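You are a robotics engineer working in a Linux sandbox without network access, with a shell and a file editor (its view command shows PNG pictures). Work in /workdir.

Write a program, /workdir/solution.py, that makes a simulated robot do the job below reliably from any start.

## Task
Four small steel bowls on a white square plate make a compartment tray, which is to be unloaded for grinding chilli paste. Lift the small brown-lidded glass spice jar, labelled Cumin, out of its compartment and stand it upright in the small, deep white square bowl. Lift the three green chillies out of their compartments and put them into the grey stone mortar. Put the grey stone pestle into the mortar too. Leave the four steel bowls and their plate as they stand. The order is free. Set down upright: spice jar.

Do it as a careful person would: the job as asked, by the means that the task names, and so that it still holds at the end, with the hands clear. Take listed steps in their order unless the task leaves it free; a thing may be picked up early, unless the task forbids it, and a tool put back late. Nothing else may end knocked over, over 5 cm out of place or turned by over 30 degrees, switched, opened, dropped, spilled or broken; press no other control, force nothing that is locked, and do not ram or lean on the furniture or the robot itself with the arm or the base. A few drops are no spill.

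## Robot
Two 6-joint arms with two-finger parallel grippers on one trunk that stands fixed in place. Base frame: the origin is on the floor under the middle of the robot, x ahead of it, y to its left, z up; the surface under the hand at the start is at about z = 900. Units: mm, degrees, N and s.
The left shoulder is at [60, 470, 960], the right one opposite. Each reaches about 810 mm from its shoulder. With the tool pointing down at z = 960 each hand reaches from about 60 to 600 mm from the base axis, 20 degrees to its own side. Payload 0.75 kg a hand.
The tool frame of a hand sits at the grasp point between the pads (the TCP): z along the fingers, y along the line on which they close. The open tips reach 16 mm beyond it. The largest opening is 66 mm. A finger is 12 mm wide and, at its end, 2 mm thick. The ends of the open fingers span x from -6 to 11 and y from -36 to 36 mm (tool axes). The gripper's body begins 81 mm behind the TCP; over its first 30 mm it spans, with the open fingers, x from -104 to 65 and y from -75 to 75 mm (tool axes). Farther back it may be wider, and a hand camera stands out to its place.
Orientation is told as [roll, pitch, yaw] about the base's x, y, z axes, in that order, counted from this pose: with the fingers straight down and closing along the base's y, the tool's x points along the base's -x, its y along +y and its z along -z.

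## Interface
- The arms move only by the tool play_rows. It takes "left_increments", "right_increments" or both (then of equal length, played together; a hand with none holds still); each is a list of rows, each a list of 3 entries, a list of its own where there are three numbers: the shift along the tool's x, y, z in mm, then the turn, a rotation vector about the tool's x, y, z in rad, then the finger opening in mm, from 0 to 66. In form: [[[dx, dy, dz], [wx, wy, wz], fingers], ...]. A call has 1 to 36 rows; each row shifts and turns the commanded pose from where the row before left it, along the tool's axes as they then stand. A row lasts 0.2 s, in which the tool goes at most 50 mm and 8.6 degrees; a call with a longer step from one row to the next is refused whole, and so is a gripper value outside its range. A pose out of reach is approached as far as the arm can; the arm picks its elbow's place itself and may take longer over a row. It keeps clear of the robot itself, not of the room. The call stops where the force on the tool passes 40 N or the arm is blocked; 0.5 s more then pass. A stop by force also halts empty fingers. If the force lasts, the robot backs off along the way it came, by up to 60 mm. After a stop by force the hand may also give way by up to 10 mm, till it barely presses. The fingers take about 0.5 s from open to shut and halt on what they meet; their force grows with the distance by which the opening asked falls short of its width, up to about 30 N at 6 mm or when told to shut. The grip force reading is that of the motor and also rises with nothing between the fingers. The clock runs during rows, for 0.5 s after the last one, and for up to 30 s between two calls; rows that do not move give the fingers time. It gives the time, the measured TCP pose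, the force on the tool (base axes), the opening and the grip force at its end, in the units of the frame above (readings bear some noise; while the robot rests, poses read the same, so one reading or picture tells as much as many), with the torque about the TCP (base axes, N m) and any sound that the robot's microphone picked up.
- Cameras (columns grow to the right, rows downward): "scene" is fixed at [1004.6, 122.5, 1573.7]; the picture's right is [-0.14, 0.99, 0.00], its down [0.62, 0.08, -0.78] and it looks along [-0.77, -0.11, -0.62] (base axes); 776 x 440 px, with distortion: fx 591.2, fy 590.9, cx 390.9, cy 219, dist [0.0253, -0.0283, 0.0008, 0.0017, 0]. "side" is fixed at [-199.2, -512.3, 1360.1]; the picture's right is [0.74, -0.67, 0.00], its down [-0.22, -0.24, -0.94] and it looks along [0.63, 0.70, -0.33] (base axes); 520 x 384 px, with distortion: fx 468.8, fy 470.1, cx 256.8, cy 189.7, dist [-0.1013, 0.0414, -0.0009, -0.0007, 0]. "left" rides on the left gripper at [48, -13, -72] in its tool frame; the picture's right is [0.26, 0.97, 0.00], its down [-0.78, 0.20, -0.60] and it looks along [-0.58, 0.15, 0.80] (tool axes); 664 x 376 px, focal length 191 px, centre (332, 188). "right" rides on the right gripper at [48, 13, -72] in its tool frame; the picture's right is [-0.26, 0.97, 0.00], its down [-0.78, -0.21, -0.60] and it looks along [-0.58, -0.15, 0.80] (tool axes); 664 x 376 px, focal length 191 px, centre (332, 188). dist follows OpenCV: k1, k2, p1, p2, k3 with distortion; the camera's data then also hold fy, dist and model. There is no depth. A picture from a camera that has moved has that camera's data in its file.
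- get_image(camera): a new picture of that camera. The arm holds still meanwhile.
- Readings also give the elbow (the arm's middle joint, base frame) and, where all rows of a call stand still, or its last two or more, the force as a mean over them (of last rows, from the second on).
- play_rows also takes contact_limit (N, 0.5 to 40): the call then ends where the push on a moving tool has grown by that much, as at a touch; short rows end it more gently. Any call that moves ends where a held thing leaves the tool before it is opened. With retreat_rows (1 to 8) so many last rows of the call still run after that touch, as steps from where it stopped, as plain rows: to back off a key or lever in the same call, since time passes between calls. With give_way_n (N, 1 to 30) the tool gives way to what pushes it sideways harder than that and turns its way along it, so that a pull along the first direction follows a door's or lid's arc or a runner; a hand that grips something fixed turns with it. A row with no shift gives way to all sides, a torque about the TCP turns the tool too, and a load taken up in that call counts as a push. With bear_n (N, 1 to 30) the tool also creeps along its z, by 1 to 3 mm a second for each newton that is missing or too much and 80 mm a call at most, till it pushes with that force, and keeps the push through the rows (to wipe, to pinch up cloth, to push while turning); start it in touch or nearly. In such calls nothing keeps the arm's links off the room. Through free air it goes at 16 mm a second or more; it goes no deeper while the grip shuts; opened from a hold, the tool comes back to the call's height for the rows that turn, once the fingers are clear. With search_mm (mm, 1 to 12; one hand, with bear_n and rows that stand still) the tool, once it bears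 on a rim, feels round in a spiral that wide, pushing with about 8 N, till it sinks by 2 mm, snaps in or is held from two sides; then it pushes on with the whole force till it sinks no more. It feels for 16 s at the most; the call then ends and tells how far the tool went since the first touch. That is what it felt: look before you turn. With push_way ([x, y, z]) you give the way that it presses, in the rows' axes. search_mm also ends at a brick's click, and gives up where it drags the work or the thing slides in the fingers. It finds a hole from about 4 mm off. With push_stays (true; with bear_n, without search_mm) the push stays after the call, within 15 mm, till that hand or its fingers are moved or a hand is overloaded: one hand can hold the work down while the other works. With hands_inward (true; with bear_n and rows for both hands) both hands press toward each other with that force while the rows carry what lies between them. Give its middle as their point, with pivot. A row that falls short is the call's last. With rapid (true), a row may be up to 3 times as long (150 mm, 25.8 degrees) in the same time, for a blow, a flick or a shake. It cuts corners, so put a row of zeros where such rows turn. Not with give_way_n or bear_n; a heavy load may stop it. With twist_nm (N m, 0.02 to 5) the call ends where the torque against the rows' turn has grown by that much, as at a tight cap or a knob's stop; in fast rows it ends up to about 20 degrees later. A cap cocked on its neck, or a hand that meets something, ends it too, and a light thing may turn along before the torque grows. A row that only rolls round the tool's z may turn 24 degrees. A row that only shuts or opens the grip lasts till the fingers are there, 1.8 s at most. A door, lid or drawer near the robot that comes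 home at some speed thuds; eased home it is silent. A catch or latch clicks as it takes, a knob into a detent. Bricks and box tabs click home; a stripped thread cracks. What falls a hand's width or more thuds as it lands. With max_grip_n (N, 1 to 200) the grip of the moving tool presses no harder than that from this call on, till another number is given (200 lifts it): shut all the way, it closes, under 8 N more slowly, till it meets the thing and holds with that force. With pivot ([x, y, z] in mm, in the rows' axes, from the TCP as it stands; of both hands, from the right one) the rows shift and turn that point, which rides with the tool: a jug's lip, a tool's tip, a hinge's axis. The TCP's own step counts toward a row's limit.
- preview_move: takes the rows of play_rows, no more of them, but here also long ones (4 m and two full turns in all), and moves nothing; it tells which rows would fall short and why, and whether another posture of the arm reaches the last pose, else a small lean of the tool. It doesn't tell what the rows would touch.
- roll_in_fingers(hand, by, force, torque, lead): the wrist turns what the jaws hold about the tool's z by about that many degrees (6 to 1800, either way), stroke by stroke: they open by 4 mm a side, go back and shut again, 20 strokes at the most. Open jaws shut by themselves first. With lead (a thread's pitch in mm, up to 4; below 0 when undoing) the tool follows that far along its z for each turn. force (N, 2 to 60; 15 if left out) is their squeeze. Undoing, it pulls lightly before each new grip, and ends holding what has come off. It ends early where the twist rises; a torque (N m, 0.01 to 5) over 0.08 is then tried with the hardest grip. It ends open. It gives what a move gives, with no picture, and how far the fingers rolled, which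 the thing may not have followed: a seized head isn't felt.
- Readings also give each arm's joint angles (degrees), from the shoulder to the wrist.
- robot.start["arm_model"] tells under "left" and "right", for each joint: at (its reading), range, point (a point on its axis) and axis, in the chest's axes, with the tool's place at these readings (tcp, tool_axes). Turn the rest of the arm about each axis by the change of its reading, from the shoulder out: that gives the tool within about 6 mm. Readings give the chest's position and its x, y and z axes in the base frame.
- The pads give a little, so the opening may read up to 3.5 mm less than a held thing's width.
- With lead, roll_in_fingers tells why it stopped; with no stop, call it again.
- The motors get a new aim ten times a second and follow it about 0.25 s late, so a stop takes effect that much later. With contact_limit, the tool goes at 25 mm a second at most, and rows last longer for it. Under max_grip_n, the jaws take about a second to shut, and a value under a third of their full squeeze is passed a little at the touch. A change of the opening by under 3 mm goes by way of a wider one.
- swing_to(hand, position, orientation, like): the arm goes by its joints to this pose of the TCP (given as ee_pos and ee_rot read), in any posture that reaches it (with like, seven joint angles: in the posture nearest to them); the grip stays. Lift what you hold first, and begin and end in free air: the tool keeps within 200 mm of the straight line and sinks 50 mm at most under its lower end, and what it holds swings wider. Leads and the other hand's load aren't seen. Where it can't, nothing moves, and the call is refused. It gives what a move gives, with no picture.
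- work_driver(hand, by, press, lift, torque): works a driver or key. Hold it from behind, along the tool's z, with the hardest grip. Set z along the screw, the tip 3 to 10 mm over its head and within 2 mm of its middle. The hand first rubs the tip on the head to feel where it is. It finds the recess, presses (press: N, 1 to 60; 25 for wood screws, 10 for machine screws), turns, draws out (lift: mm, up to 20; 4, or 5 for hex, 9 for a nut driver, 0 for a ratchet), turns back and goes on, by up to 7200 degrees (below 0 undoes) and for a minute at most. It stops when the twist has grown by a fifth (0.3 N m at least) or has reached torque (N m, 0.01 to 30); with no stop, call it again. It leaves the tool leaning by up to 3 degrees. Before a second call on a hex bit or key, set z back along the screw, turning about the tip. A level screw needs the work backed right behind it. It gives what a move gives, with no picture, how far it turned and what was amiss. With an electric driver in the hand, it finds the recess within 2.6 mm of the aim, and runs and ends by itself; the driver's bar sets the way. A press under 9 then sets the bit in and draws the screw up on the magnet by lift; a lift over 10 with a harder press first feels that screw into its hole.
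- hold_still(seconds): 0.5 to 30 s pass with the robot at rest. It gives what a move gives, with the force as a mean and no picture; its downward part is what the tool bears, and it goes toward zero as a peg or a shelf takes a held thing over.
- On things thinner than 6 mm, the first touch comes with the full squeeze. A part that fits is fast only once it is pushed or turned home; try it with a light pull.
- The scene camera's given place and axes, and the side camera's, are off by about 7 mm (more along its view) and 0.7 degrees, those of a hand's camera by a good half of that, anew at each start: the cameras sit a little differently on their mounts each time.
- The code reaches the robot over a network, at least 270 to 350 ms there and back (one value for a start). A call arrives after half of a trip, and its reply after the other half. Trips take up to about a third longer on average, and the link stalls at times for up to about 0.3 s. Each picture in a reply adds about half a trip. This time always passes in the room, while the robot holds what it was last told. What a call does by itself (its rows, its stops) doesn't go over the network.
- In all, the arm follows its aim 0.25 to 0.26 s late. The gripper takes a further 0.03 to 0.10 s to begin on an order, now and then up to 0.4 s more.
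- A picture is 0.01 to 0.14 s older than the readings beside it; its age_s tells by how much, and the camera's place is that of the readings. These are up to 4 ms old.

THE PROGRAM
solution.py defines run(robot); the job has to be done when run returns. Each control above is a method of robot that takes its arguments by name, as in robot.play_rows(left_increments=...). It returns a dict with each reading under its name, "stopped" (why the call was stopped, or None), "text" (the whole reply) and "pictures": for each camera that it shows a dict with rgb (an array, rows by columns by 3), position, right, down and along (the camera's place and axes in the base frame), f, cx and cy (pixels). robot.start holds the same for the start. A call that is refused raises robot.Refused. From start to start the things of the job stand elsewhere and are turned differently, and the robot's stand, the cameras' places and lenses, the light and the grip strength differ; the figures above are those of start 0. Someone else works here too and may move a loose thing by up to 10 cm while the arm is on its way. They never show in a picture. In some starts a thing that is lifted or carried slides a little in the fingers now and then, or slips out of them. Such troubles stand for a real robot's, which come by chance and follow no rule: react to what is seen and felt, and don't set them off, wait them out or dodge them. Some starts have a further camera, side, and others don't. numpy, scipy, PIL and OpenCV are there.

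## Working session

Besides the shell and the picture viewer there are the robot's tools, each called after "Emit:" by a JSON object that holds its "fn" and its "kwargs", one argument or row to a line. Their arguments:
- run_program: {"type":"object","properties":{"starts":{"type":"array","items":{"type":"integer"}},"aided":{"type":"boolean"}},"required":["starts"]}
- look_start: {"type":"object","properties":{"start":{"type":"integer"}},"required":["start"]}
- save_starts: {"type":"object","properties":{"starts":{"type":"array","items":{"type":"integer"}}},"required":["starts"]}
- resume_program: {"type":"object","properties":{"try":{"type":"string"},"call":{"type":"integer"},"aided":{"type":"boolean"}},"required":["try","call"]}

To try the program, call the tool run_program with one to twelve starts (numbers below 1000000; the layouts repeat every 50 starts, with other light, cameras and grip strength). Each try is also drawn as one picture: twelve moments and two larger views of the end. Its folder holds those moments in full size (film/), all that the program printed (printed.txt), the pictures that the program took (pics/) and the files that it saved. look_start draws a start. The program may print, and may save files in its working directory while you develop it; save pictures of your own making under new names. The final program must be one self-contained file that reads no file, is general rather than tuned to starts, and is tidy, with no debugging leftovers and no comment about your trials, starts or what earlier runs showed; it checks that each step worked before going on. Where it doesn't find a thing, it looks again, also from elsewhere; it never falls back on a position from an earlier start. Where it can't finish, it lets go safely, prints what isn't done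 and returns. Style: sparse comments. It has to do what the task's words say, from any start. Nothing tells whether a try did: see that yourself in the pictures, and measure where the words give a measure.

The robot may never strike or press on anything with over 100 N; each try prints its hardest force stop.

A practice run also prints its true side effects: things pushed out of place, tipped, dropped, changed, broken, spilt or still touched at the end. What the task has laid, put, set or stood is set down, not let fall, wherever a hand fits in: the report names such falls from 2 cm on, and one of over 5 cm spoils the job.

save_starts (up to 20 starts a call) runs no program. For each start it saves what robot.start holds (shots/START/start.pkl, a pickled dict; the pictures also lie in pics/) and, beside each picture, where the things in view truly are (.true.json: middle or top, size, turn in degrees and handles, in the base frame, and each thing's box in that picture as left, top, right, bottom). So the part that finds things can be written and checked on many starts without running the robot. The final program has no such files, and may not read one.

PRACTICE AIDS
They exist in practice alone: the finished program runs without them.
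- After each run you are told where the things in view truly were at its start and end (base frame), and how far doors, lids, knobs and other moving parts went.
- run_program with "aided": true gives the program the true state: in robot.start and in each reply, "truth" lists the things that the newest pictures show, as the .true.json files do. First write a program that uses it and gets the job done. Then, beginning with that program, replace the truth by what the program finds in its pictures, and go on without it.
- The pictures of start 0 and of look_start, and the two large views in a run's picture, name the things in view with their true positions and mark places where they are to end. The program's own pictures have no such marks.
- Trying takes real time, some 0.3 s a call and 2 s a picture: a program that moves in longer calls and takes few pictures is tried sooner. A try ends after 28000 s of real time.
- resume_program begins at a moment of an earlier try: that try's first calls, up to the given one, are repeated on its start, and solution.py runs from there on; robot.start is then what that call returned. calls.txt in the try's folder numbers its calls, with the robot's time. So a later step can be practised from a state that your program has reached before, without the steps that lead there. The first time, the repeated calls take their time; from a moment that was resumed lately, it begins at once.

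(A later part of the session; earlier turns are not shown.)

```bash
cd /workdir && cat src/c_eye.py src/d_see.py
```

```text
# ---------------------------------------------------------------- hand cameras

# Corners of a finger in the tool frame, y counted outward from its pad; the first five span its straight edges.
FINGER = np.array([(6.9, 0.1, 16), (-2.1, 0.1, 15.8), (-24.4, 6.1, -49.4), (17.2, 21.6, -29.9), (8.4, 0, 15.1),
                   (19, 5, -36), (-20, 7, -58), (24, 6, -42), (24, 26, -42), (23, 7, -54), (23, 27, -54),
                   (18, 7, -72), (18, 27, -72), (-20, 7, -75)])
FINGER_PARTS = ([0, 1, 2, 3, 4, 5, 6], [2, 5, 6, 7, 8, 9, 10, 11, 12, 13])
FINGER_EDGES = ((3, 4, 14), (0, 1, 4), (1, 2, 14))


class Eye:
    """A hand's camera. It calibrates its arm from the room's straight edges and itself from the fingers."""

    def __init__(self, arm):
        self.arm = arm
        picture = arm.robot.start["pictures"][arm.name]
        self.lens = np.array([48.2, 12.8 * arm.side, -72.4])
        self.axes = np.array([[-0.2562 * arm.side, 0.9666, 0], [-0.7756, -0.2056 * arm.side, -0.5968],
                              [-0.5769, -0.1529 * arm.side, 0.8024]])
        self.focal, self.middle = picture["f"], np.array([picture["cx"], picture["cy"]]) - 0.5
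        self.shift, self.skew = np.zeros(3), np.zeros(2)
        self.cast, self.white = np.zeros(3), 230.0

    def aimed_at(self, point, distance, tilt, roll=0):
        """Joint angles that show a point clear of the fingers, with the hand tilted more if it has to be."""
        sight = distance * unit(self.axes[2] - 0.52 * self.axes[1]) + self.lens
        position = np.array(point, float)
        for angle in range(tilt, 90, 4):
            for _ in range(3):
                frame = rot("ZYZ", [self.arm.bearing(position), 180 - angle, roll])
                position = point - frame @ sight
            q, reached = self.arm.inverse(position, frame)
            if reached and q[2] > 58:
                return q
        raise Setback(f"the {self.arm.name} hand cannot look that far")

    def pixels(self, in_tool, shift=None):
        q = (in_tool - self.lens - (self.shift if shift is None else shift)) @ self.axes.T
        return q[..., :2] / np.maximum(q[..., 2:], 3) * self.focal + self.middle

    def calibrate_joints(self, views, room):
        arm, edges = self.arm, []
        for view in views:
            axes, _, tool = arm.chain(view.read_joints)
            edges.append((np.c_[axes.T, tool[:, :2]], *edge_planes(view.picture, view.clear_of_fingers(14))))
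        prior = np.diag(np.radians([1, 1.5, 2, 2.5, 2.5, 3, 0.25, 0.25]) ** -2.0)
        for reach in (400, 500):
            position = arm.shoulder + [reach, 0, 0]
            axes, points, _ = arm.chain(arm.inverse(position, DOWN)[0])
            lever = np.c_[np.cross(axes, position - points).T, np.zeros((3, 2))]
            prior += lever.T @ lever / 5.0 ** 2
        x = np.zeros(8)
        for slack in np.r_[np.geomspace(0.1, 0.004, 18), [0.004] * 10]:
            hessian, gradient = prior.copy(), prior @ x
            for basis, normals, noise in edges:
                turned = normals @ spin(basis @ x).T
                nearest = room.T[np.abs(turned @ room).argmin(1)]
                miss = np.sum(turned * nearest, 1)
                slope = np.cross(turned, nearest) @ basis
                variance = noise ** 2 + slack ** 2
                weight = 1 / variance / (1 + miss ** 2 / variance / 2) ** 2
                hessian += (slope * weight[:, None]).T @ slope
                gradient += slope.T @ (weight * miss)
            x -= np.linalg.solve(hessian, gradient)
        arm.offset, self.skew = np.degrees(x[:6]), np.degrees(x[6:])

    def calibrate_mount(self, views):
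        image = cv2.GaussianBlur(np.mean([view.picture["rgb"] for view in views], (0, 3)), (0, 0), 1)
        points, tangents = [], []
        for side, (a, b, count) in product((-1, 1), FINGER_EDGES):
            corners = (FINGER + [0, (OPEN + 0.3) / 2, 0]) * [1, side, 1]
            points += list(corners[a] + np.linspace(0.1, 0.88, count)[:, None] * (corners[b] - corners[a]))
            tangents += [0.01 * side * (corners[b] - corners[a])] * count
        best = np.zeros(3)
        for span, count in ((11, 23), (1.5, 13)):
            shifts = best + lattice(*[np.linspace(-span, span, count)] * 3)[:, None]
            at = self.pixels(np.array(points), shifts)
            out = 1.5 * unit(self.pixels(np.add(points, tangents), shifts) - at)[..., ::-1] * [-1, 1]
            contrast = np.tanh((sample(image, at + out) - sample(image, at - out)) / 60)
            best = shifts[contrast.sum(1).argmax(), 0]
        self.shift = best

    def calibrate_colour(self, views):
        pixels = np.concatenate([view.picture["rgb"][view.clear_of_fingers(5) > 0][::9] for view in views])
        logs = np.log(pixels + 8.0)
        self.cast = np.median(logs - logs.mean(1, keepdims=True), 0)
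        self.white = np.clip(np.percentile(pixels.mean(1), 96), 150, 250)


def picture_axes(picture):
    return np.array([picture["right"], picture["down"], picture["along"]], float)


def edge_planes(picture, usable=None):
    """For each straight edge in a picture: the normal of its plane through the lens, and its noise."""
    grey = cv2.GaussianBlur(cv2.cvtColor(picture["rgb"], cv2.COLOR_RGB2GRAY), (0, 0), 0.6)
    detector = cv2.createLineSegmentDetector(cv2.LSD_REFINE_STD, 1.0, 0.6, 0.6)
    found = detector.detect(cv2.resize(grey, None, fx=1.5, fy=1.5, interpolation=cv2.INTER_CUBIC))[0]
    if found is None:
        return np.zeros((0, 3)), np.zeros(0)
    ends = (found.reshape(-1, 2, 2).astype(float) + 0.5) / 1.5
    length = norm(ends[:, 0] - ends[:, 1])
    keep = length > 10
    if usable is not None:
        keep &= sample(usable, ends.mean(1)) > 0.5
    matrix = np.array([[picture["f"], 0, picture["cx"]], [0, picture.get("fy", picture["f"]), picture["cy"]],
                       [0, 0, 1]], float)
    flat = cv2.undistortPoints(ends.reshape(-1, 1, 2), matrix, np.array(picture.get("dist", [0] * 5), float))
    rays = np.insert(flat.reshape(-1, 2, 2), 2, 1.0, axis=2)[keep] @ picture_axes(picture)
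    return unit(np.cross(rays[:, 0], rays[:, 1])), np.hypot(0.35 / length[keep], 0.003)


def room_frame(picture):
    """The directions of the room's walls, from a fixed camera; within its error they count as square."""
    normals, noise = edge_planes(picture)
    angles = np.arange(-45, 45, 0.25)
    miss = np.minimum(np.abs(heading(angles) @ normals.T), np.abs(heading(angles + 90) @ normals.T))
    angle = angles[(np.exp(-(miss / 0.02) ** 2) / noise).sum(1).argmax()]
    return rot("z", angle if abs(angle) > 2.5 else 0.0)


def ramp(x, low, high):
    return np.clip((x - low) / (high - low), 0, 1)


class View:
    """A hand camera's picture, placed by the latest calibration."""

    def __init__(self, eye, other_arm):
        self.eye, self.other_arm = eye, other_arm.body(other_arm.joints)
        self.picture = eye.arm.robot.get_image(camera=eye.arm.name)["pictures"][eye.arm.name]
        self.read_joints, self.read_pose, self.opening = eye.arm.read_joints, eye.arm.read_pose, eye.arm.opening
        self.place()

    def place(self):
        eye, (p0, r0) = self.eye, self.read_pose
        p1, r1 = eye.arm.corrected(self.read_joints, p0, r0)
        self.position = p1 + r1 @ (r0.T @ (self.picture["position"] - p0) + eye.shift)
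        self.axes = picture_axes(self.picture) @ r0 @ (r1 @ rot("xy", eye.skew)).T

    def project(self, points):
        q = (points - self.position) @ self.axes.T
        return q[..., :2] / np.maximum(q[..., 2:], 1e-3) * self.eye.focal + self.eye.middle

    def clear_of_fingers(self, margin):
        mask = np.ones(self.picture["rgb"].shape[:2], np.float32)
        for side, part in product((-1, 1), FINGER_PARTS):
            corners = self.eye.pixels((FINGER[part] + [0, self.opening / 2, 0]) * [1, side, 1])
            cv2.fillConvexPoly(mask, cv2.convexHull(np.round(corners).astype(np.int32)), 0)
        return cv2.erode(mask, np.ones((2 * margin + 1,) * 2, np.uint8))

    @cached_property
    def cues(self):
        """Maps from 0 to 1 of how much each pixel looks like a material; NaN where a hand is in the way."""
        rgb = cv2.GaussianBlur(self.picture["rgb"].astype(np.float32), (0, 0), 0.6)
        red, green, blue = (np.log(rgb + 8) - self.eye.cast).transpose(2, 0, 1)
        hue = (red - green) / np.maximum(red - blue, 0.05)
        grey = rgb.mean(2) / np.float32(self.eye.white)
        brown = ramp(red - blue + 0.2 * grey, 0.27, 0.47) * ramp(hue, 0.15, 0.25) * ramp(hue, 0.72, 0.62)
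        disc = cv2.getStructuringElement(cv2.MORPH_ELLIPSE, (7, 7))
        upper, lower = (cv2.morphologyEx(grey, way, disc) for way in (cv2.MORPH_CLOSE, cv2.MORPH_OPEN))
        grain = cv2.medianBlur(np.log((upper + 0.18) / (lower + 0.18)), 5)
        light = ramp(upper + 0.8 * np.minimum(grain, 0.2), 0.22, 0.75)
        glazed = cv2.dilate(ramp(lower - grain, 0.58, 0.78), np.ones((5, 5), np.uint8))
        leafy = np.minimum(green - red, 0.6 * (green - blue)) * np.exp(green / 2)
        leafy = ramp(leafy / np.maximum(0.42 * cv2.dilate(leafy, disc), 1), 0.55, 1.45)
        leafy, brown, lid = (cv2.morphologyEx(image, cv2.MORPH_CLOSE, disc[1:-1, 1:-1])
                             for image in (leafy, brown, brown * ramp(hue, 0.39, 0.46)))
        maps = {"green": leafy, "brown": brown, "lid": lid,
                "steel": np.where(cv2.dilate(leafy, disc[2:-2, 2:-2]) < 0.5, 1 - np.sqrt(grey), np.nan),
                "light": np.maximum(light, brown), "white": ramp(grey, 0.4, 0.8),
                "stone": light * ramp(grain, -0.055, 0.07) * (1 - np.max([glazed, leafy, brown], 0))}
        clear = self.clear_of_fingers(3)
        for sphere in self.other_arm:
            sight = sphere[:3] - self.position
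            outline = sphere[:3] + (sphere[3] + 14) * heading(np.arange(0, 360, 30)) @ frame_along(unit(sight)).T
            if sight @ self.axes[2] > sphere[3] + 30:
                cv2.fillConvexPoly(clear, self.project(outline).astype(np.int32), 0)
        return {name: np.where(clear, image, np.nan).astype(np.float32) for name, image in maps.items()}

    def past(self, obstacles, thing):
        """This view with those parts of a thing blanked out that lie behind obstacles."""
        points = np.array([thing.point(s) for s in np.arange(thing.shape.low + 6, thing.shape.high - 5, 6)])
        rays = points[:, None] + unit(self.position - points)[:, None] * np.arange(12, 170, 3)[:, None]
        hidden = points[np.min([other.distance(rays).min(1) for other in obstacles], 0) < 0]
        if not len(hidden):
            return self
        view, clear = copy(self), np.ones(self.picture["rgb"].shape[:2], np.uint8)
        for point in hidden:
            radius = (thing.shape.radius + 5) * self.eye.focal / norm(point - self.position)
            cv2.circle(clear, np.clip(self.project(point), -999, 9999).astype(int).tolist(), int(radius) + 1, 0, -1)
        view.cues = {name: np.where(clear, self.cues[name], np.float32("nan")) for name in PROBES[thing.kind]}
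        return view

    def cue_at(self, name, points):
        pixels = np.clip(self.project(points), -9, 9999).astype(np.float32).reshape(-1, 2)
        table = np.resize(pixels, (len(pixels) // 1024 + 1, 1024, 2))
        values = cv2.remap(self.cues[name], table, None, cv2.INTER_LINEAR, borderValue=np.nan)
        return values.ravel()[:len(pixels)].reshape(points.shape[:-1])


# ---------------------------------------------------------------- finding things

def ring(height, radius, angles, ball=0.0):
    return [(height, radius, ball, angle) for angle in angles]


def flanks(kind, stations, shade=0.0):
    return [probe for s in stations for probe in ring(s, SHAPES[kind].width_at(s) / 2 - shade, (0, 180))]


# Points on each silhouette, by cue: a ring's height and radius, a ball rolled along it, and the
# direction round the line of sight in which the silhouette is met (90 is along the thing's axis).
PROBES = {
    "chilli": {"green": flanks("chilli", (-52, -42, -31, -20, -9, 2, 13, 23, 33, 48))
               + ring(-56, 0, (250, 290), 3) + ring(35, 0, (40, 140), 7.5)},
    "pestle": dict.fromkeys(("stone", "light"), flanks("pestle", range(-62, 51, 16), 1.0)
                            + ring(-68, 6, (230, 270, 310), 7.5) + ring(56, 0, (35, 70, 110, 145), 19.3)),
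    "jar": {"lid": ring(50.5, 19, range(0, 181, 60)) + ring(34.5, 19, range(180, 361, 60)),
            "brown": ring(50.5, 19, (30, 90, 150)) + flanks("jar", (46, 38), 0.5) + flanks("jar", (12, 6), 2)
            + ring(1.5, 19.5, (225, 270, 315)),
            "light": flanks("jar", (-12, -34)) + ring(-50, 21, (240, 300))},
    "mortar": {"stone": ring(89, 64, range(0, 360, 12)) + ring(47, 14, range(190, 351, 16), 46)},
    "bowl": {"white": np.arange(0, 360, 12)},
    "compartment": {"steel": ring(40, 38.5, range(0, 360, 10))},
}
# The cue that marks a thing, its blob's radius, the blob's station and the heights at which it may lie.
MARKS = {"chilli": ("green", 8, 15, range(908, 1005, 8)), "pestle": ("light", 17, 40, (919,)),
         "jar": ("lid", 17, 42, range(921, 1002, 10))}
UPRIGHT = np.cos(np.radians(7))
STANDING = np.array([1, 1, 0, 0, 0, 1, 0, 0.0])
FREEDOM = {"chilli": np.array([1, 1, 1, 1, 1, 1, 0.5, 0.5]), "pestle": np.array([1, 1, 1, 1, 1, 1, 0, 0.0]),
           "jar": np.array([1, 1, 1, 1, 1, 1, 0, 0.0]), "mortar": STANDING, "bowl": STANDING}


def silhouette(poses, probes, viewpoint):
    """For many poses of a thing: points on its silhouette, the outward directions, and the depth of material."""
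    centre, axis = poses.centre[:, None], poses.axis[:, None]
    if poses.kind == "bowl":
        corner = np.clip(heading(probes) * 75, [-47.5, -42, 0], [47.5, 42, 0])
        outward = unit(heading(probes) * 75 - corner)
        turn = poses.frame.transpose(0, 2, 1)
        return centre + (corner + 20 * outward + 56 * UP) @ turn, outward @ turn, 20.0
    height, radius, ball, angle = np.array(probes).T[..., None]
    middle = centre + height * axis
    if poses.bend.any():
        middle = middle + bow(height) * np.sum(poses.frame[..., :2] * poses.bend[..., None, :], -1)[:, None]
    sight = unit(middle - viewpoint)
    across = unit(np.cross(sight, axis))
    outward = np.cos(np.radians(angle)) * across + np.sin(np.radians(angle)) * np.cross(across, sight)
    spoke = unit(outward - np.sum(outward * axis, -1, keepdims=True) * axis)
    return middle + radius * spoke + ball * outward, outward, radius + ball


def evidence(poses, view, slack):
    """For many poses: how well the silhouette is borne out, and how much of it is in view, both per probe."""
    contrasts = []
    for cue, probes in PROBES[poses.kind].items():
        points, outward, depth = silhouette(poses, probes, view.position)
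        margin = slack + 1.2 * norm(points - view.position)[..., None] / view.eye.focal
        inside = view.cue_at(cue, points - np.minimum(margin, depth) * outward)
        outside = view.cue_at(cue, points + margin * outward)
        if poses.kind in ("pestle", "mortar"):
            contrasts.append(inside - outside - (cue == "light") * outside ** 2)
        elif poses.kind == "compartment":
            contrasts.append(np.tanh(6 * np.maximum(inside - outside, 0)))
        else:
            contrasts.append(inside - outside - 0.5 * (1 - inside))
    if poses.kind == "pestle":  # it is told by its grain before a light ground, by its lightness before a dark one
        contrasts = np.where(np.greater(*np.nansum(contrasts, 2))[:, None], *contrasts)
    else:
        contrasts = np.concatenate(contrasts, 1)
    return np.nansum(contrasts, 1) / contrasts.shape[1], np.isfinite(contrasts).mean(1)


def nearness(view, point):
    return min((300 / norm(point - view.position)) ** 2, 2)


def support(poses, views, slack):
    """Evidence summed over views. A view that speaks against a pose counts as nothing: it may be obstructed."""
    return sum(np.maximum(evidence(poses, view, slack), 0) * nearness(view, poses.centre.mean(0)) for view in views)


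def match(poses, views, slack):
    contrast, seen = support(poses, views, slack)
    return contrast / (seen + 0.4)


def judge(thing, view):
    """How well the visible part of a thing matches a view, and how much of it that is."""
    contrast, seen = np.ravel(evidence(thing.varied(np.zeros((1, 8))), view, 2.0))
    return contrast / max(seen, 0.1), seen


def refine(thing, views, spread, slack=3.0, loyalty=0.002):
    """Fit a pose to the views by the cross-entropy method. `spread` holds the ways and amounts it may be off."""
    views = [view for view in views if judge(thing, view)[1] > 0.2]
    if not views:
        return thing, 0.0
    shares = [judge(thing, view)[1] for view in views]
    ways = np.diag(spread)[spread > 0] if spread.ndim == 1 else spread
    mean, root = np.zeros(len(ways)), np.eye(len(ways))
    random = np.random.default_rng(0)
    for shrink in np.geomspace(1, 0.08, 9):
        trials = mean + random.standard_normal((30 * len(ways), len(ways))) @ root.T
        poses, strain, scores = thing.varied(trials @ ways), loyalty * np.sum(trials ** 2, 1), 0.0
        for view, share in zip(views, shares):
            contrast, seen = np.maximum(evidence(poses, view, slack * shrink), 0)
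            scores += share * nearness(view, thing.centre) * (contrast / np.maximum(seen, share) - strain)
        elite = trials[np.argsort(-scores)[:len(trials) // 8]] - mean
        root = np.linalg.cholesky(elite.T @ elite / len(elite) + (0.15 * shrink) ** 2 * np.eye(len(ways)))
        mean = mean + elite.mean(0)
    return thing.varied(mean @ ways), match(thing.varied(mean[None] @ ways), views, 1.5)[0]


def find_container(kind, views, middle=(470, 30), span=(240, 360)):
    """The best fit of the bowl or the mortar within a part of the counter, with its score."""
    x, y, yaw = lattice(*(np.arange(m - s, m + s + 1, 12) for m, s in zip(middle, span)),
                        range(0, 180, 30) if kind == "bowl" else [0]).T
    poses = Thing(kind, np.c_[x, y, 0 * x + COUNTER], rot("z", yaw[:, None]))
    scores, fits = match(poses, views, 8.0), []
    for _ in range(4):
        best = scores.argmax()
        scores[(norm(poses.centre - poses.centre[best]) < 30) & (np.abs(yaw - yaw[best]) < 45)] = -1
        fits.append(refine(poses[best], views, 7 * STANDING, 8.0))
    return max(fits, key=lambda pair: pair[1])


def locate_rim(dish, views, span):
    """Move the model of a steel bowl to where its rim is seen, within `span` of where it was."""
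    spots = dish.centre + lattice(*[np.arange(-span, span + 1, 1.5)] * 2, [0])
    scores = match(Thing(dish.kind, spots, [dish.frame] * len(spots)), views, 0.0)
    if scores.max() > 0.37:
        dish.centre = spots[scores.argmax()]


def blobs(kind, views, count):
    """Places where the views agree on a patch of the thing's colour and size."""
    cue, radius, _, heights = MARKS[kind]
    cell = 4 if radius < 10 else 6
    xs, ys = np.arange(200, 720, cell), np.arange(-460, 520, cell)
    points = lattice(heights, xs, ys)[:, [1, 2, 0]]
    total, seen = 0.0, 0.7
    for view in views:
        values = view.cue_at(cue, points)
        total, seen = total + np.nan_to_num(values), seen + np.isfinite(values)
    volume = (total / seen).reshape(len(heights), len(xs), len(ys))
    inner, outer = (gaussian_filter(volume, np.array([0, k, k]) * radius / cell) for k in (0.55, 1.3))
    response = (inner - outer) * inner
    reach = int(max(radius, 24) / cell) | 1
    peaks = np.flatnonzero((response == maximum_filter(response, (5, reach, reach))) & (response > 0.01))
    return points[peaks[np.argsort(-response.ravel()[peaks])[:count]]]


def find(kind, views, count=1):
    """Search the whole counter for `count` things; returns separate fits with their scores, best first."""
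    slopes = {"chilli": range(-40, 41, 20), "pestle": [2], "jar": (-20, 0, 25, 50, 70, 90)}[kind]
    slides = {"chilli": (-12, 5, 22), "pestle": range(-15, 101, 14), "jar": [0]}[kind]
    azimuth, slope, slide = lattice(range(0, 360, 10), slopes, slides).T
    frames = frame_along(heading(azimuth, slope))
    offsets = frames[..., 2] * (slide[:, None] - MARKS[kind][2])
    slack = min(MARKS[kind][1] / 2, 8)
    rough = []
    for point in blobs(kind, views, 8 + 4 * count):
        poses = Thing(kind, point + offsets, frames)
        best = poses[support(poses, views, slack)[0].argmax()]
        rough.append((best, match(best[None], views, slack)[0]))
    rough = sorted(rough, key=lambda pair: -pair[1])[:2 + 2 * count]
    spread = 7 * (STANDING if kind == "pestle" else FREEDOM[kind])
    return separate([fit_either_way(thing, views, spread, slack) for thing, score in rough if score > 0.12])


def fit_either_way(thing, views, spread, slack):
    """Refine a pose and its likeliest rival, the rod reversed or the jar upright; returns the better one."""
    fit = refine(thing, views, spread, slack)
    if thing.kind == "jar":
        rival = refine(Thing("jar", fit[0].point(38) - 38 * UP), views, spread * (np.arange(8) < 3), slack)
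        return rival if fit[0].axis[2] > UPRIGHT or rival[1] > 0.95 * fit[1] else fit
    rival = refine(fit[0].reversed(), views, spread, slack)
    return max(fit, rival, key=lambda pair: support(pair[0].varied(np.zeros((1, 8))), views, 0.5)[0])


def find_inside(kind, mortar, views):
    """Rods that stand in the mortar and lean on its rim, with their scores."""
    azimuth, slope, aside, out = lattice(range(0, 360, 8), range(30, 81, 10), range(-24, 25, 12), range(20, 81, 10)).T
    axes = -heading(azimuth, slope)
    girth = SHAPES[kind].width_at(-20) / 2
    rest = mortar.centre + 52 * heading(azimuth + aside) + 89 * UP + girth * heading(azimuth, slope + 90)
    poses = Thing(kind, rest - (SHAPES[kind].low + out[:, None]) * axes, frame_along(axes))
    gap = mortar.distance(poses.point(55)) - SHAPES[kind].width_at(55) / 2
    poses = poses[(gap > -3) & (gap < 20) & (poses.point(55)[:, 2] > COUNTER + 15)]
    scores, fits = match(poses, views, 3.0), []
    for _ in range(5 if kind == "chilli" else 2):
        best = poses[scores.argmax()]
        scores[norm(poses.point(-35) - best.point(-35)) < 14] = -1
        fits.append(refine(best, [view.past([mortar], best) for view in views], 3 * FREEDOM[kind]))
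    return separate(fits)


def slips(thing, pinch, frame):
    """Unit changes of a held thing: slide, sinking, droop and bend between the pads, then four ways sideways."""
    ways = np.zeros((8, 8))
    ways[[0, 1, 4], :3] = thing.axis, np.cross(thing.axis, frame[:, 1]), frame[:, 1]
    ways[[5, 2, 6], :6] = np.c_[np.cross(np.radians(frame.T), thing.centre - pinch), frame.T]
    ways[[3, 7], 6:] = ways[[1, 4], :3] @ thing.frame[:, :2]
    return ways


def fit_between_pads(thing, ways, views):
    """Fit a held rod within the plane between the pads, which its own hand's camera sees edge-on."""
    sinkings, droop = (range(-40, 41, 4), 16) if thing.kind == "chilli" else ([0], 24)
    changes = lattice((-5, 0, 5), sinkings, np.arange(-2.5 * droop, 2.6 * droop, 4))
    poses, strain = thing.varied(changes @ ways[:3]), np.sum((changes / (8, 10, droop)) ** 2, 1)
    best = changes[np.argmax(sum(evidence(poses, view, 4.0)[0] for view in views) - 0.002 * strain)]
    spread = 3 * (ways[1:4] if thing.kind == "chilli" else ways[[0, 2]])
    return refine(thing.varied(best @ ways[:3]), views, spread, loyalty=0.01)


def separate(fits):
    kept = []
    for thing, score in sorted(fits, key=lambda pair: -pair[1]):
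        if all(np.percentile(other.distance(thing.surface()), 35) > 6 for other, _ in kept):
            kept.append((thing, score))
    return kept


def align(arms, landmarks, views):
    """Shift the arms' models so that both hands see the landmarks at the same places."""
    slopes, misses = [], []
    for (index, thing), view in product(enumerate(landmarks, len(arms)), views):
        if judge(thing, view)[1] < 0.7:
            continue
        seen = refine(thing, [view], np.array([9, 9, 0, 0, 0, 0, 0, 0.0]), 7)[0]
        if judge(seen, view)[0] > 0.35:
            across = frame_along(unit(seen.point(50) - view.position))[:, :2].T
            signs = np.zeros(len(arms) + len(landmarks))
            signs[[arms.index(view.eye.arm), index]] = 1, -1
            slopes.append(np.kron(signs, across))
            misses.append(across @ (thing.centre - seen.centre))
    if not slopes:
        return
    doubt = np.ravel([(5, 5, 1.5)] * len(arms) + [(50, 50, 10 if t.kind == "jar" else 1.5) for t in landmarks])
    fit = least_squares(lambda x: np.r_[(np.array(slopes) @ x - misses).ravel() / 2, x / doubt], 0 * doubt,
                        loss="soft_l1", f_scale=1.5)
    for arm, shift in zip(arms, fit.x.reshape(-1, 3)):
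        arm.displace(shift)
```

```bash
cd /workdir && cat dev/spy.py dev/stub.py dev/L dev/S dev/R dev/h.py dev/drop.json; ls runs | tail -20
```

```text
# development-only logging wrapped round the real code
import pickle,time,traceback,sys
np.set_printoptions(suppress=True,linewidth=200,precision=1)
_K={'spice jar':'jar','square bowl':'bowl','chilli':'chilli','mortar':'mortar','pestle':'pestle'}
_S=dict(truth=[],clock=0,views=[],moves=[],events=[],calls=0)
_LOG=open('log.txt','w')
def _P(*a): print('%4d'%_S['clock'],*a,file=_LOG,flush=True)
def _t(t):
    c=t.centre; s='%s(%d,%d,%d)'%(t.kind,*c.round())
    if t.kind in COUNT: s+=' az%d el%d'%(np.degrees(np.arctan2(t.axis[1],t.axis[0])),np.degrees(np.arcsin(np.clip(t.axis[2],-1,1))))
    T=[u for u in _S['truth'] if _K.get(u['name'])==t.kind]
    if T:
        u=min(T,key=lambda u:norm(u['centre']-c)); e=c-u['centre']
        if t.kind not in COUNT: e[2]=0
        s+=' err[%d,%d,%d]'%tuple(e.round())
        if t.kind in COUNT: s+=' y%d t%d z%d-%d'%(u['yaw'],u['tilt'],*u['foot_top_z'])
    return s
def _wrap(owner,name,after=None,before=None):
    f=owner[name] if isinstance(owner,dict) else getattr(owner,name)
    def g(*a,**k):
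        caller=sys._getframe(1).f_code.co_name
        if before: before(*a)
        t0=time.process_time(); r=f(*a,**k); _S['dt']=time.process_time()-t0; _S['caller']=caller
        if after: after(r,*a)
        return r
    owner.__setitem__(name,g) if isinstance(owner,dict) else setattr(owner,name,g)
def _state(t): return (t.kind,t.centre,t.frame,t.bend)
def _ev(name,thing,views,**k): _S['events'].append(dict(name=name,thing=thing and _state(thing),views=[v.id for v in views],clock=_S['clock'],**k))
def _view(r,v,*a): [o.__dict__.pop('cues',0) for o in _S['views'][:-8]]; v.id=len(_S['views']); v.truth=_S['last']; v.clock=_S['clock']; _S['views'].append(v)
_wrap(View,'__init__',_view)
G=globals()
_wrap(G,'find',lambda r,k,v,*a:_P('  find',k,'v%d/%d'%(v[-1].id,len(v)),*['| %.2f %s'%(s,_t(t) if s>.6*SURE[k] and (i<COUNT.get(k,1) or s>SURE[k]) else '') for i,(t,s) in enumerate(r[:COUNT.get(k,1)+1])]))
_wrap(G,'find_container',lambda r,k,v,*a:_P('  find',k,'v%d/%d'%(v[-1].id,len(v)),'%.2f'%r[1],_t(r[0])))
_wrap(G,'find_inside',lambda r,k,m,v,*a:(_ev('inside',m,v,kind=k),_P('  inside',k,*['| %.2f %s'%(s,_t(t) if s>.1 else '') for t,s in r[:4]])))
def _refine(r,t,views,*a):
    if _S['caller'] not in('fit_between_pads','fit_either_way','align','find_inside','find','find_container'):
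        _ev(_S['caller'],t,views,out=_state(r[0])); _P('   ',_S['caller'],'v%d'%views[-1].id,'%.2f'%r[1],_t(r[0]),*['%.2f/%.1f'%judge(r[0],v) for v in list(dict.fromkeys(views))[-3:]])
_wrap(G,'refine',_refine)
_wrap(G,'fit_either_way',lambda r,t,views,*a:_S['caller']!='find' and (_ev('inspect',t,views,out=_state(r[0])),_P('    inspect v%d %.2f'%(views[-1].id,r[1]),_t(r[0]),*['%.2f/%.1f'%judge(r[0],v) for v in views])))
_wrap(Job,'choose_grasp',lambda r,*_:_P('    plan',r.arm.name,'%.0f'%r.cost,r.station,r.q.round(),'RELAY' if r.stopovers else '','%.1fs'%_S['dt']))
_wrap(G,'plan_place',lambda q,a,*_:_P('    place',None) if q is None else _P('    place',q.round(),a.forward(q)[0],_t(a.load.moved(*a.forward(q))).split(' err')[0]))
_wrap(G,'align',lambda r,arms,*_:[_P(a.name,a.offset,a.drift) for a in arms])
_wrap(Job,'read_views',lambda r,j:(_ev('stock',None,j.views),_P('STOCK doubt',len(r),'loose',[t.kind for t in j.loose],'placed',[t.kind for t in j.placed])))
_wrap(Job,'pick',before=lambda j,t,*a:_P('PICK',_t(t),'call',_S['calls'],'rss',__import__('resource').getrusage(0).ru_maxrss//1000))
def _near(kind,c):
    T=[u for u in _S.get('now',[]) if _K.get(u['name'])==kind]
    return T and min(T,key=lambda u:norm(u['centre']-c))
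def _rel0(j,a):
    _S['rel']=None
    if a.load is not None:
        t=a.load.moved(*a.pose); _S['rel']=(t,_near(t.kind,t.centre),a.opening)
def _rel1(r,j,a):
    if _S['rel'] and _S['rel'][1]:
        t,u,g=_S['rel']; w=_near(t.kind,np.array(u['centre'])-[0,0,8]) or u
        _P('  RELEASED',t.kind,'err',(t.centre-u['centre']).round(),'z',u['foot_top_z'],'moved',np.subtract(w['centre'],u['centre']).round(),'z',w['foot_top_z'])
_wrap(Job,'release',_rel1,_rel0)
def _low(r,j,a,q):
    t=a.load.moved(*a.pose); u=_near(t.kind,t.centre)
    if u: _P('    lowered short %d'%r,'err',(t.centre-u['centre']).round(),'z',u['foot_top_z'],'call',_S['calls'])
_wrap(Job,'lower',_low)
_wrap(G,'fit_between_pads',lambda r,t,w,v:(_ev('aside',t,v,out=_state(r[0])),_P('    aside v%d %.2f %.2f/%.1f'%(v[0].id,r[1],*judge(r[0],v[0])),_t(r[0]))))
_wrap(Arm,'set_grip',lambda r,a,*_:_P('    grip',a.grip,'->',a.opening,a.pose[0]))
def _move(r,a,*w):
    _S['moves'].append(dict(h=a.name,w=w,q=a.joints,cmd=a.command,read=a.read_pose,rq=a.read_joints,play=a.play,trim=a.trim,caller=_S['caller']))
    if _S['caller'] not in('travel','stand_aside') or norm(a.pose[0]-a.forward(w[-1])[0])>10: _P('      move',_S['caller'],'miss',a.pose[0]-a.forward(w[-1])[0],'g',a.opening)
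_wrap(Arm,'move',_move)
_wrap(Setback,'__init__',lambda r,s,*a:_P('SETBACK',*a))
import json as _json
_DROP=_json.load(open('/workdir/dev/drop.json')); _rows=Arm.play_rows; _take=Arm.take
def _take2(a,t):
    if a.load is None:
        rg=_S.setdefault('rg',np.random.default_rng(int(a.robot.start['pictures']['scene']['f']*100)+_DROP['seed']))
        _S['fuse']=int(rg.integers(*_DROP['rows'])) if rg.random()<_DROP[t.kind] and _S.get('drops',0)<_DROP['most'] else None
    _take(a,t)
def _rows2(a,rows,**o):
    k=_S.get('fuse')
    if a.load is None or k is None: return _rows(a,rows,**o)
    if k>len(rows): _S['fuse']-=len(rows); return _rows(a,rows,**o)
    _S['fuse']=None; _S['drops']=_S.get('drops',0)+1; z=[0,0,0]; w=min(a.opening+12,66)
    _rows(a,rows[:k]+[r[:2]+[w] for r in rows[k:k+2]]+[[z,z,w]]*3+[[z,z,0]]*2); a.command=None
    raise Setback('TEST DROP %s at %s call %d'%(a.load.kind,a.pose[0].round(),_S['calls']))
Arm.take,Arm.play_rows=_take2,_rows2
_wrap(Arm,'swing',lambda r,a,*_:_S['clock']>60 and _P('SWING',a.joints))
class _Robot:
    def __init__(s,r): s.r=r; s.start=r.start; s.Refused=r.Refused
    def get_image(s,**k):
        _S['calls']+=1; r=s.r.get_image(**k); T=_S['last']=r.get('truth',[])
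        for t in T:
            U=[u for u in _S['truth'] if u['name']==t['name']]
            if U and t['name'] in('square bowl','mortar','pestle','spice jar'):
                d=np.subtract(t['centre'],U[0]['centre'])
                if norm(d)>3 and abs(d[2])<3 and t['foot_top_z'][0]<912: _P('MOVED',t['name'],d,'yaw',U[0]['yaw'],t['yaw'],'v%d'%len(_S['views']))
        _S['truth']=T+[u for u in _S['truth'] if u['name'] not in [t['name'] for t in T] or (u['name']=='chilli' and all(t['name']!='chilli' or norm(np.subtract(t['centre'],u['centre']))>60 for t in T) and u['foot_top_z'][1]<965)]
        return {'pictures':r['pictures']}
    def __getattr__(s,n):
        def f(**k):
            _S['calls']+=1; r=dict(getattr(s.r,n)(**k)); _S['clock']=r.get('clock',0); _S['now']=r.pop('truth',0) or _S.get('now',[])
            for t in _S['now']:
                if t['name']=='small steel bowl':
                    K=_S.setdefault('bowls',[]); c=np.r_[t['centre'][:2],t['yaw']*.5]; i=[i for i,u in enumerate(K) if norm((u-c)[:2])<45]
                    if not i: K.append(c)
                    elif norm(K[i[0]]-c)>3: _P('NUDGE',K[i[0]][:2],(c-K[i[0]])*[1,1,2],'call',_S['calls'],[f.name for f in traceback.extract_stack() if 'src' in f.filename][-6:-2]); K[i[0]]=c
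            if _S['clock']>_DROP.get('until',1e9): raise TimeoutError
            x=[k for k in r if 'sound' in k or 'heard' in k]
            if r['stopped'] or x: _P('REPLY',r['stopped'],[(k,r[k]) for k in x],r['left_grip_width'],r['right_grip_width'],r['left_ee_pos'],r['right_ee_pos'])
            return r
        return f
_run=run
def run(robot):
    try:
        _run(_Robot(robot)); T=robot.get_image(camera='scene').get('truth',[]); C={t['name']:t for t in _S['truth']+T}
        for t in T:
            if _K.get(t['name']) in COUNT: _P('FINAL',t['name'],np.subtract(t['centre'],C['square bowl' if 'jar' in t['name'] else 'mortar']['centre'][:2]+[0]).round(),'t',t['tilt'],t['foot_top_z'])
    except TimeoutError: _P('CUT')
    except Exception: _P(traceback.format_exc()); raise
    finally:
        V=_S['views']; E={v.eye.arm.name:v.eye for v in V}
        pickle.dump(dict(start={k:v for k,v in robot.start.items()},events=_S['events'],moves=_S['moves'],
            eyes={h:dict(shift=e.shift,skew=e.skew,cast=e.cast,white=e.white,offset=e.arm.offset,drift=e.arm.drift) for h,e in E.items()},
            views=[dict({k:x for k,x in v.__dict__.items() if k not in('eye','cues')},h=v.eye.arm.name) for v in V]),open('log.pkl','wb'))
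        _P('END cpu %.0f'%time.process_time(),'rss',__import__('resource').getrusage(0).ru_maxrss//1000)
_lr=locate_rim
def locate_rim(d,views,span):
    c=d.centre; _lr(d,views,span); T=[u for u in _S.get('bowls',[])]
    if T: _P('    rim',span,d.centre[:2].round(),'by',(d.centre-c)[:2],'err',min((d.centre[:2]-u[:2] for u in T),key=norm).round())
import glob
for n in sorted(glob.glob('/workdir/src/*.py'))+['/workdir/dev/spy.py']:
    exec(compile(open(n).read(),n,'exec'))
#!/bin/bash
# L run from to
awk -v a=$2 -v b=$3 '$1>=a && $1<=b' /workdir/runs/$1/log.txt | grep -v 'move \(release\|deliver\)\|release at'"${4:+\\|$4}" | sed 's/  */ /g' | cut -c1-${W:-170}
#!/bin/bash
# S NNN : short summary of all runs with that number
for d in $(ls -d /workdir/runs/$1_* | sort -V); do echo "== $(basename $d) $(grep -c PICK $d/log.txt) picks, down: $(grep "move lower" $d/log.txt | sed -E 's/.*miss \[ *[^ ]+ +[^ ]+ +([^] ]+) *\].*/\1/' | tr '\n' ' ')"
grep "SETBACK\|MOVED\|REPLY\|RELAY\|NUDGE\|Trace" $d/log.txt | sed 's/  */ /g' | cut -c1-110 | head -${N:-8}
grep FINAL $d/log.txt | sed -E 's/.*FINAL (.)[a-z ]* /\1/; s/\.0?//g; s/  */ /g; s/\[ /[/g; s/ t [0-9]+ \[([0-9]+),.*/\1/' | tr '\n' ' '; echo; done
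#!/bin/bash
for d in /workdir/runs/$1_*; do echo -n "$(basename $d): "; grep "RELEASED\|lowered" $d/log.txt | grep -v jar | sed -E 's/\.0?([],]| )/\1/g; s/  */ /g; s/\[ /[/g; s/RELEASED (.)\w+ err .* moved (\[[^]]*\]).*/R\1\2/; s/lowered short/L/; s/ z \[([0-9]+),.*/ z\1/; s/ err //' | cut -d' ' -f3- | tail -n +2 | tr '\n' ';'; echo; done
import sys,pickle,json,time,types,glob,os
for n in sorted(glob.glob('/workdir/src/*.py')): exec(compile(open(n).read(),n,'exec'))
np.set_printoptions(suppress=True,linewidth=200,precision=1)
KIND={'spice jar':'jar','square bowl':'bowl','chilli':'chilli','mortar':'mortar','pestle':'pestle'}
def things(T):
    out=[]
    for t in T:
        k=KIND.get(t['name'])
        if k in('chilli','pestle'): out.append(Thing(k,t['centre'],frame_along(heading(t['yaw']))))
        elif k=='jar': out.append(Thing(k,np.add(t['centre'],[0,0,1.5])))
        elif k: out.append(Thing(k,t['centre'][:2]+[900],rot('z',t['yaw'])))
    return out
def survey_data(s):
    log,st=pickle.load(open(f'/workdir/runs/007_start{s}/log.pkl','rb'))
    rb=types.SimpleNamespace(start=st); A={h:Arm(rb,h) for h in('right','left')}; E={h:Eye(A[h]) for h in A}
    V=[];T={}
    for e in log:
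        for t in e['truth']: T[t['name'],tuple(np.round(np.array(t['centre'])/30+.37))]=t
        h=e['cam']
        if h not in A: continue
        a=A[h]; a.read_joints=e['q'][h]; a.read_pose=a.forward(a.read_joints); a.opening=e['g'][h]
        rb.get_image=lambda camera:dict(pictures={h:e['pic']})
        o=A['left' if h=='right' else 'right']; o.read_joints=e['q'][o.name]; v=View(E[h],o); v.tag=e['tag']; V.append(v)
    return A,E,V,things(T.values())
def draw(v,W,col=(255,0,255),im=None,sc=1):
    if im is None: im=cv2.resize(v.picture['rgb'][:,:,::-1],None,fx=sc,fy=sc,interpolation=cv2.INTER_CUBIC)
    for t in W:
        for cue,pr in PROBES[t.kind].items():
            P=silhouette(t.varied(np.zeros((1,8))),pr,v.position)[0][0]
            for u in (v.project(P)+.5)*sc-.5:
                if abs(u).max()<3000: cv2.circle(im,tuple(u.round().astype(int).tolist()),1,col,-1)
    return im
def sheet(f,ims,n=3):
    ims=list(ims)
    while len(ims)%n: ims.append(ims[0]*0)
    cv2.imwrite(f,np.vstack([np.hstack(ims[i:i+n]) for i in range(0,len(ims),n)]))

def err(t,W):
    u=min((w for w in W if w.kind==t.kind),key=lambda w:norm(w.centre-t.centre))
    a=np.degrees(np.arccos(np.clip(abs(t.frame[:,0]@u.frame[:,0]) if t.kind=='bowl' else t.axis@u.axis,-1,1)))
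    return '%d,%d,%d/%d'%(*(t.centre-u.centre).round(),round(a))

def load(name):
    d=sorted(glob.glob(f'/workdir/runs/*{name}'))[-1] if '_' not in str(name) else f'/workdir/runs/{name}'
    L=pickle.load(open(d+'/log.pkl','rb'))
    rb=types.SimpleNamespace(start=L['start']); A={h:Arm(rb,h) for h in('right','left')}; E={h:Eye(A[h]) for h in A}
    for h,e in L['eyes'].items():
        A[h].offset=e.pop('offset'); A[h].displace(e.pop('drift')); E[h].__dict__.update(e)
    V=[]
    for x in L['views']:
        v=View.__new__(View); v.__dict__.update(x); v.eye=E[x['h']]; V.append(v)
    return A,E,V,L
def th(s): return Thing(*s)
def crop(v,c,r=90,size=300,cue=None,W=(),col=(255,0,255),W2=()):
    c=np.array(c,float); u=v.project(c); h=r*v.eye.focal/max((c-v.position)@v.axes[2],30); s=size/2/h
    M=np.array([[s,0,size/2-s*u[0]],[0,s,size/2-s*u[1]]])
    im=v.picture['rgb'][:,:,::-1]
    if cue:
        q=v.cues[cue]; im=np.repeat((np.nan_to_num(q)*255).astype(np.uint8)[...,None],3,2); im[np.isnan(q)]=(90,0,0)
    im=cv2.warpAffine(np.ascontiguousarray(im),M,(size,size),flags=cv2.INTER_LINEAR)
    for WW,cc in((W,col),(W2,(0,255,255))):
      for t in WW:
        for cue,pr in PROBES[t.kind].items():
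            for p in v.project(silhouette(t.varied(np.zeros((1,8))),pr,v.position)[0][0]):
                p=M@np.r_[p,1]
                if abs(p).max()<3000: cv2.circle(im,tuple(p.round().astype(int).tolist()),1,cc,-1)
    cv2.putText(im,str(v.id)+v.h[0],(3,14),0,.5,(0,255,255),1)
    return im
{"seed":0,"rows":[5,40],"most":2,"jar":0,"chilli":0,"pestle":0,"until":1100}
035_start71
036_start21
037_start171
037_start300
037_start309
037_start310
037_start316
037_start323
038_start221
038_start317
038_start359
038_start360
038_start366
038_start373
039_start271
039_start306
039_start318
039_start410
039_start416
039_start423
```

```bash
cd /workdir && W=150 dev/L 039_start271 195 330 'move lift\|find bowl' | head -90
```

```text
 198 grip 26.4 -> 26.4 [ 601.3 71.6 1005.9]
 204 RELEASED chilli err [ -4. -0. -10.] z [925.0, 1049.0] moved [ 14. 4. -16.] z [917.0, 1025.0]
 204 PICK chilli(595,-228,956) az-70 el-20 err[11,-14,12] y-83 t168 z930-957 call 84 rss 383
 204 plan right 51 -20 [ 20. 34. 61. 22. 66. -92.] 2.7s
 217 rim 15 [ 596. -221.] by [-1.5 0. ] err [-1. -4.]
 217 inspect v33 0.76 chilli(582,-216,941) az-83 el-7 err[-2,-2,-3] y-83 t168 z930-957 0.87/1.0 0.97/1.0
 217 plan right 102 -42 [ 30. 30. 71. -3. 49. -64.] 2.8s
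 224 pick v34 0.86 chilli(585,-222,940) az-83 el0 err[1,-8,-4] y-83 t168 z930-957 0.94/1.0 0.92/1.0 0.94/0.7
 227 move pick miss [1.4 1.5 1.4] g 24.0
 227 pick v35 0.85 chilli(587,-222,935) az-82 el-2 err[3,-8,-9] y-83 t168 z930-957 0.89/1.0 0.94/0.7 0.93/0.6
 230 NUDGE [ 597. -217.] [ 4. -2. -8.] call 93 ['pick', 'move', 'trace', 'play_rows']
 230 move pick miss [-0.2 0.5 3.7] g 24.1
 232 move pick miss [1. 0.7 1.6] g 24.1
 234 NUDGE [ 601. -219.] [ 4. -11. -3.] call 95 ['transfer', 'pick', 'set_grip', 'play_rows']
 234 grip 0.0 -> 3.2 [ 582.5 -180.8 946.1]
 237 check_load v36 0.16 chilli(590,-226,1006) az-78 el2 err[-6,3,-5] y-68 t150 z994-1028 0.36/0.3
 237 place [ 41. 49. 59. -2. -22. 17.] [ 629.2 20.7 1028.5] chilli(624,35,988) az144 el-77
 244 check_load v38 0.21 chilli(620,26,1082) az107 el-82 err[-3,2,9] y41 t83 z1010-1136 0.36/0.3
 244 aside v37 0.48 0.90/0.5 chilli(616,28,1088) az75 el-68 err[-7,4,15] y41 t83 z1010-1136
 244 find mortar v37/1 0.32 mortar(613,50,900) err[4,-3,0]
 244 place [ 41. 48. 58. -3. -11. 18.] [ 628.9 21.2 1017.1] chilli(620,30,982) az121 el-77
 247 check_load v40 0.16 chilli(613,23,1075) az68 el-80 err[-2,2,11] y44 t87 z1001-1126 0.25/0.3
 247 aside v39 0.47 0.92/0.5 chilli(609,25,1077) az98 el-75 err[-6,4,13] y44 t87 z1001-1126
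 247 find mortar v39/1 0.33 mortar(613,50,900) err[4,-3,0]
 247 place [ 41. 48. 58. -3. -11. 18.] [ 628.5 21.1 1016.8] chilli(618,29,982) az127 el-77
 254 move lower miss [ 0.1 -0.2 25.6] g 3.2
 254 lowered short 25 err [-3. 6. 14.] z [922.0, 1046.0] call 105
 257 check_load v42 0.21 chilli(613,19,1074) az75 el-80 err[-2,2,8] y63 t87 z1004-1129 0.36/0.3
 257 aside v41 0.53 0.93/0.6 chilli(610,22,1076) az116 el-77 err[-5,5,10] y63 t87 z1004-1129
 257 find mortar v41/1 0.31 mortar(613,50,900) err[4,-3,0]
 257 place [ 41. 47. 62. -2. -21. 17.] [ 623.9 16. 1021. ] chilli(616,27,982) az123 el-77
 261 SETBACK the chilli has slipped from the fingers
 265 grip 16.1 -> 15.9 [ 623.6 16.5 1099.1]
 271 RELEASED chilli err [-5. 4. 11.] z [987.0, 1111.0] moved [ 1. 52. -78.] z [917.0, 1025.0]
 326 find mortar v54/12 0.44 mortar(612,51,900) err[3,-2,0]
 326 find jar v54/12 | 0.51 jar(434,51,954) az0 el90 err[2,-1,1] y-79 t0 z903-1003 | 0.30 jar(346,340,875) az85 el-25 err[-86,288,-78] y-79 t0 z903-10
 326 find chilli v54/12 | 0.81 chilli(505,-224,955) az-89 el0 err[2,-7,6] y-90 t2 z939-960 | 0.58 chilli(507,-217,951) az-62 el-32 err[4,0,2] y-90 t2 
 326 find pestle v54/12 | 0.49 pestle(513,247,921) az-27 el-1 err[3,-2,2] y-28 t0 z900-939 | 0.23 
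 326 STOCK doubt 1 loose ['chilli', 'chilli', 'pestle'] placed ['jar', 'chilli']
```

```bash
cd /workdir && ls runs/039_start271 runs/039_start271/film; sed -n 92,112p runs/039_start271/calls.txt | cut -c1-220; W=150 dev/L 039_start271 326 700 'move lift\|find bowl' | head -40
```

```text
runs/039_start271:
calls.txt
film
film.png
log.pkl
log.txt
pics
printed.txt
solution.py

runs/039_start271/film:
00_0s.png
01_27s.png
02_73s.png
03_121s.png
04_156s.png
05_202s.png
06_283s.png
07_362s.png
08_491s.png
09_631s.png
10_942s.png
11_1102s.png
92 228.0 s get_image
93 230.4 s play_rows
94 232.1 s play_rows
95 234.2 s play_rows
96 237.2 s play_rows
97 237.6 s get_image
98 244.1 s play_rows
99 244.5 s get_image
100 245.1 s get_image
101 247.6 s play_rows
102 248.0 s get_image
103 248.6 s get_image
104 251.2 s play_rows
105 254.5 s play_rows
106 257.2 s play_rows
107 257.6 s get_image
108 258.1 s get_image
109 261.4 s play_rows
110 263.1 s play_rows
111 265.0 s play_rows
112 268.8 s play_rows
 326 find mortar v54/12 0.44 mortar(612,51,900) err[3,-2,0]
 326 find jar v54/12 | 0.51 jar(434,51,954) az0 el90 err[2,-1,1] y-79 t0 z903-1003 | 0.30 jar(346,340,875) az85 el-25 err[-86,288,-78] y-79 t0 z903-10
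 326 find chilli v54/12 | 0.81 chilli(505,-224,955) az-89 el0 err[2,-7,6] y-90 t2 z939-960 | 0.58 chilli(507,-217,951) az-62 el-32 err[4,0,2] y-90 t2 
 326 find pestle v54/12 | 0.49 pestle(513,247,921) az-27 el-1 err[3,-2,2] y-28 t0 z900-939 | 0.23 
 326 STOCK doubt 1 loose ['chilli', 'chilli', 'pestle'] placed ['jar', 'chilli']
 361 inside chilli | 0.80 chilli(624,81,974) az-154 el-45 err[3,5,3] y-159 t84 z917-1025 | 0.60 chilli(600,46,961) az-28 el-38 err[6,0,2] y-26 t140 z9
 361 rim 33 [ 503. -125.] by [0. 0.] err [-0. -2.]
 361 rim 33 [ 504. -221.] by [1.5 0. ] err [ 1. -4.]
 361 rim 33 [ 598. -125.] by [1.5 0. ] err [ 1. -2.]
 361 rim 33 [ 605. -234.] by [ 9. -13.5] err [ 0. -4.]
 361 PICK chilli(505,-224,955) az-89 el0 err[2,-7,6] y-90 t2 z939-960 call 149 rss 396
 361 plan right 208 -20 [ 31. 26. 72. -0. 72. -59.] 45.5s
 404 rim 15 [ 502. -221.] by [-1.5 0. ] err [-1. -4.]
 404 inspect v60 0.85 chilli(504,-225,954) az-89 el0 err[1,-8,5] y-90 t2 z939-960 0.98/1.0 1.00/1.0
 404 plan right 197 -20 [ 34. 24. 77. -8. 66. -54.] 40.2s
 437 pick v61 0.86 chilli(505,-223,951) az-90 el1 err[2,-6,2] y-90 t2 z939-960 0.86/1.0 0.97/1.0 0.97/0.9
 441 move pick miss [ 1.6 -0.1 -0.7] g 28.5
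 441 pick v62 0.83 chilli(507,-223,946) az-91 el2 err[4,-6,-3] y-90 t2 z939-960 0.88/1.0 0.95/0.9 0.90/0.8
 443 move pick miss [-0.4 0.9 1.4] g 28.5
 446 grip 0.0 -> 7.0 [ 507.1 -202.3 949.9]
 449 check_load v63 0.61 chilli(514,-224,1012) az-83 el-11 err[8,-5,-10] y-88 t18 z1009-1035 0.90/0.4
 449 place [42. 50. 45. 1. 18. -1.] [ 616.8 34.4 1004.8] chilli(621,33,982) az-122 el-77
 455 check_load v65 0.60 chilli(615,27,1076) az-86 el-86 err[10,1,-9] y-129 t74 z1023-1147 0.86/0.5
 455 aside v64 0.40 0.80/0.5 chilli(605,18,1076) az-127 el-73 err[0,-8,-9] y-129 t74 z1023-1147
 455 find mortar v64/1 0.30 mortar(613,51,900) err[4,-2,0]
 455 place [42. 50. 47. 2. 6. -2.] [ 624.5 41.2 1014. ] chilli(622,35,989) az-126 el-74
 459 check_load v67 0.51 chilli(623,35,1085) az5 el-82 err[8,0,-5] y-120 t81 z1027-1152 0.81/0.4
 459 aside v66 0.41 0.81/0.5 chilli(614,27,1084) az-110 el-79 err[-1,-8,-6] y-120 t81 z1027-1152
 459 find mortar v66/1 0.28 mortar(613,51,900) err[4,-2,0]
 459 place [42. 50. 48. 1. 6. -1.] [ 623.9 41.6 1011.5] chilli(620,34,990) az-122 el-73
 466 move lower miss [-2.2 0.6 7.9] g 6.7
 466 lowered short 7 err [-2. -7. -5.] z [928.0, 1053.0] call 170
 469 grip 20.7 -> 20.6 [ 623.1 41.3 1003.9]
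 476 RELEASED chilli err [-2. -7. -5.] z [928.0, 1053.0] moved [ 14. 3. -23.] z [917.0, 1018.0]
 476 PICK chilli(507,-217,951) az-62 el-32 err[4,0,2] y-90 t2 z939-960 call 174 rss 421
 476 plan right 40 -20 [ 29. 31. 62. 6. 85. -88.] 3.1s
 491 rim 15 [ 502. -221.] by [0. 0.] err [-1. -4.]
 491 inspect v69 0.00 chilli(507,-217,951) az-62 el-32 err[4,0,2] y-90 t2 z939-960 -0.50/1.0 -0.50/1.0
 491 SETBACK the chilli is not where it was seen
 543 find mortar v81/12 0.44 mortar(612,51,900) err[3,-2,0]
```

```bash
cd /workdir && grep -h "plan \(right\|left\)" runs/03[2-9]*/log.txt | awk '{print $5}' | sort | uniq -c; grep -H "grip 0.0" runs/03[2-9]*/log.txt | awk '{for(i=1;i<=NF;i++) if($i=="->" && $(i+1)<8) print $1,$2,$(i+1)}'
```

```text
     51 -10
     26 -18
     84 -20
     52 -32
      1 -42
      2 0
     52 12
     22 19
      4 25
      1 35
      2 42
      6 5
runs/037_start300/log.txt: 308 6.7
runs/038_start221/log.txt: 282 6.4
runs/038_start366/log.txt: 291 7.8
runs/038_start373/log.txt: 270 7.4
runs/039_start271/log.txt: 234 3.2
runs/039_start271/log.txt: 446 7.0
runs/039_start306/log.txt: 289 7.4
```

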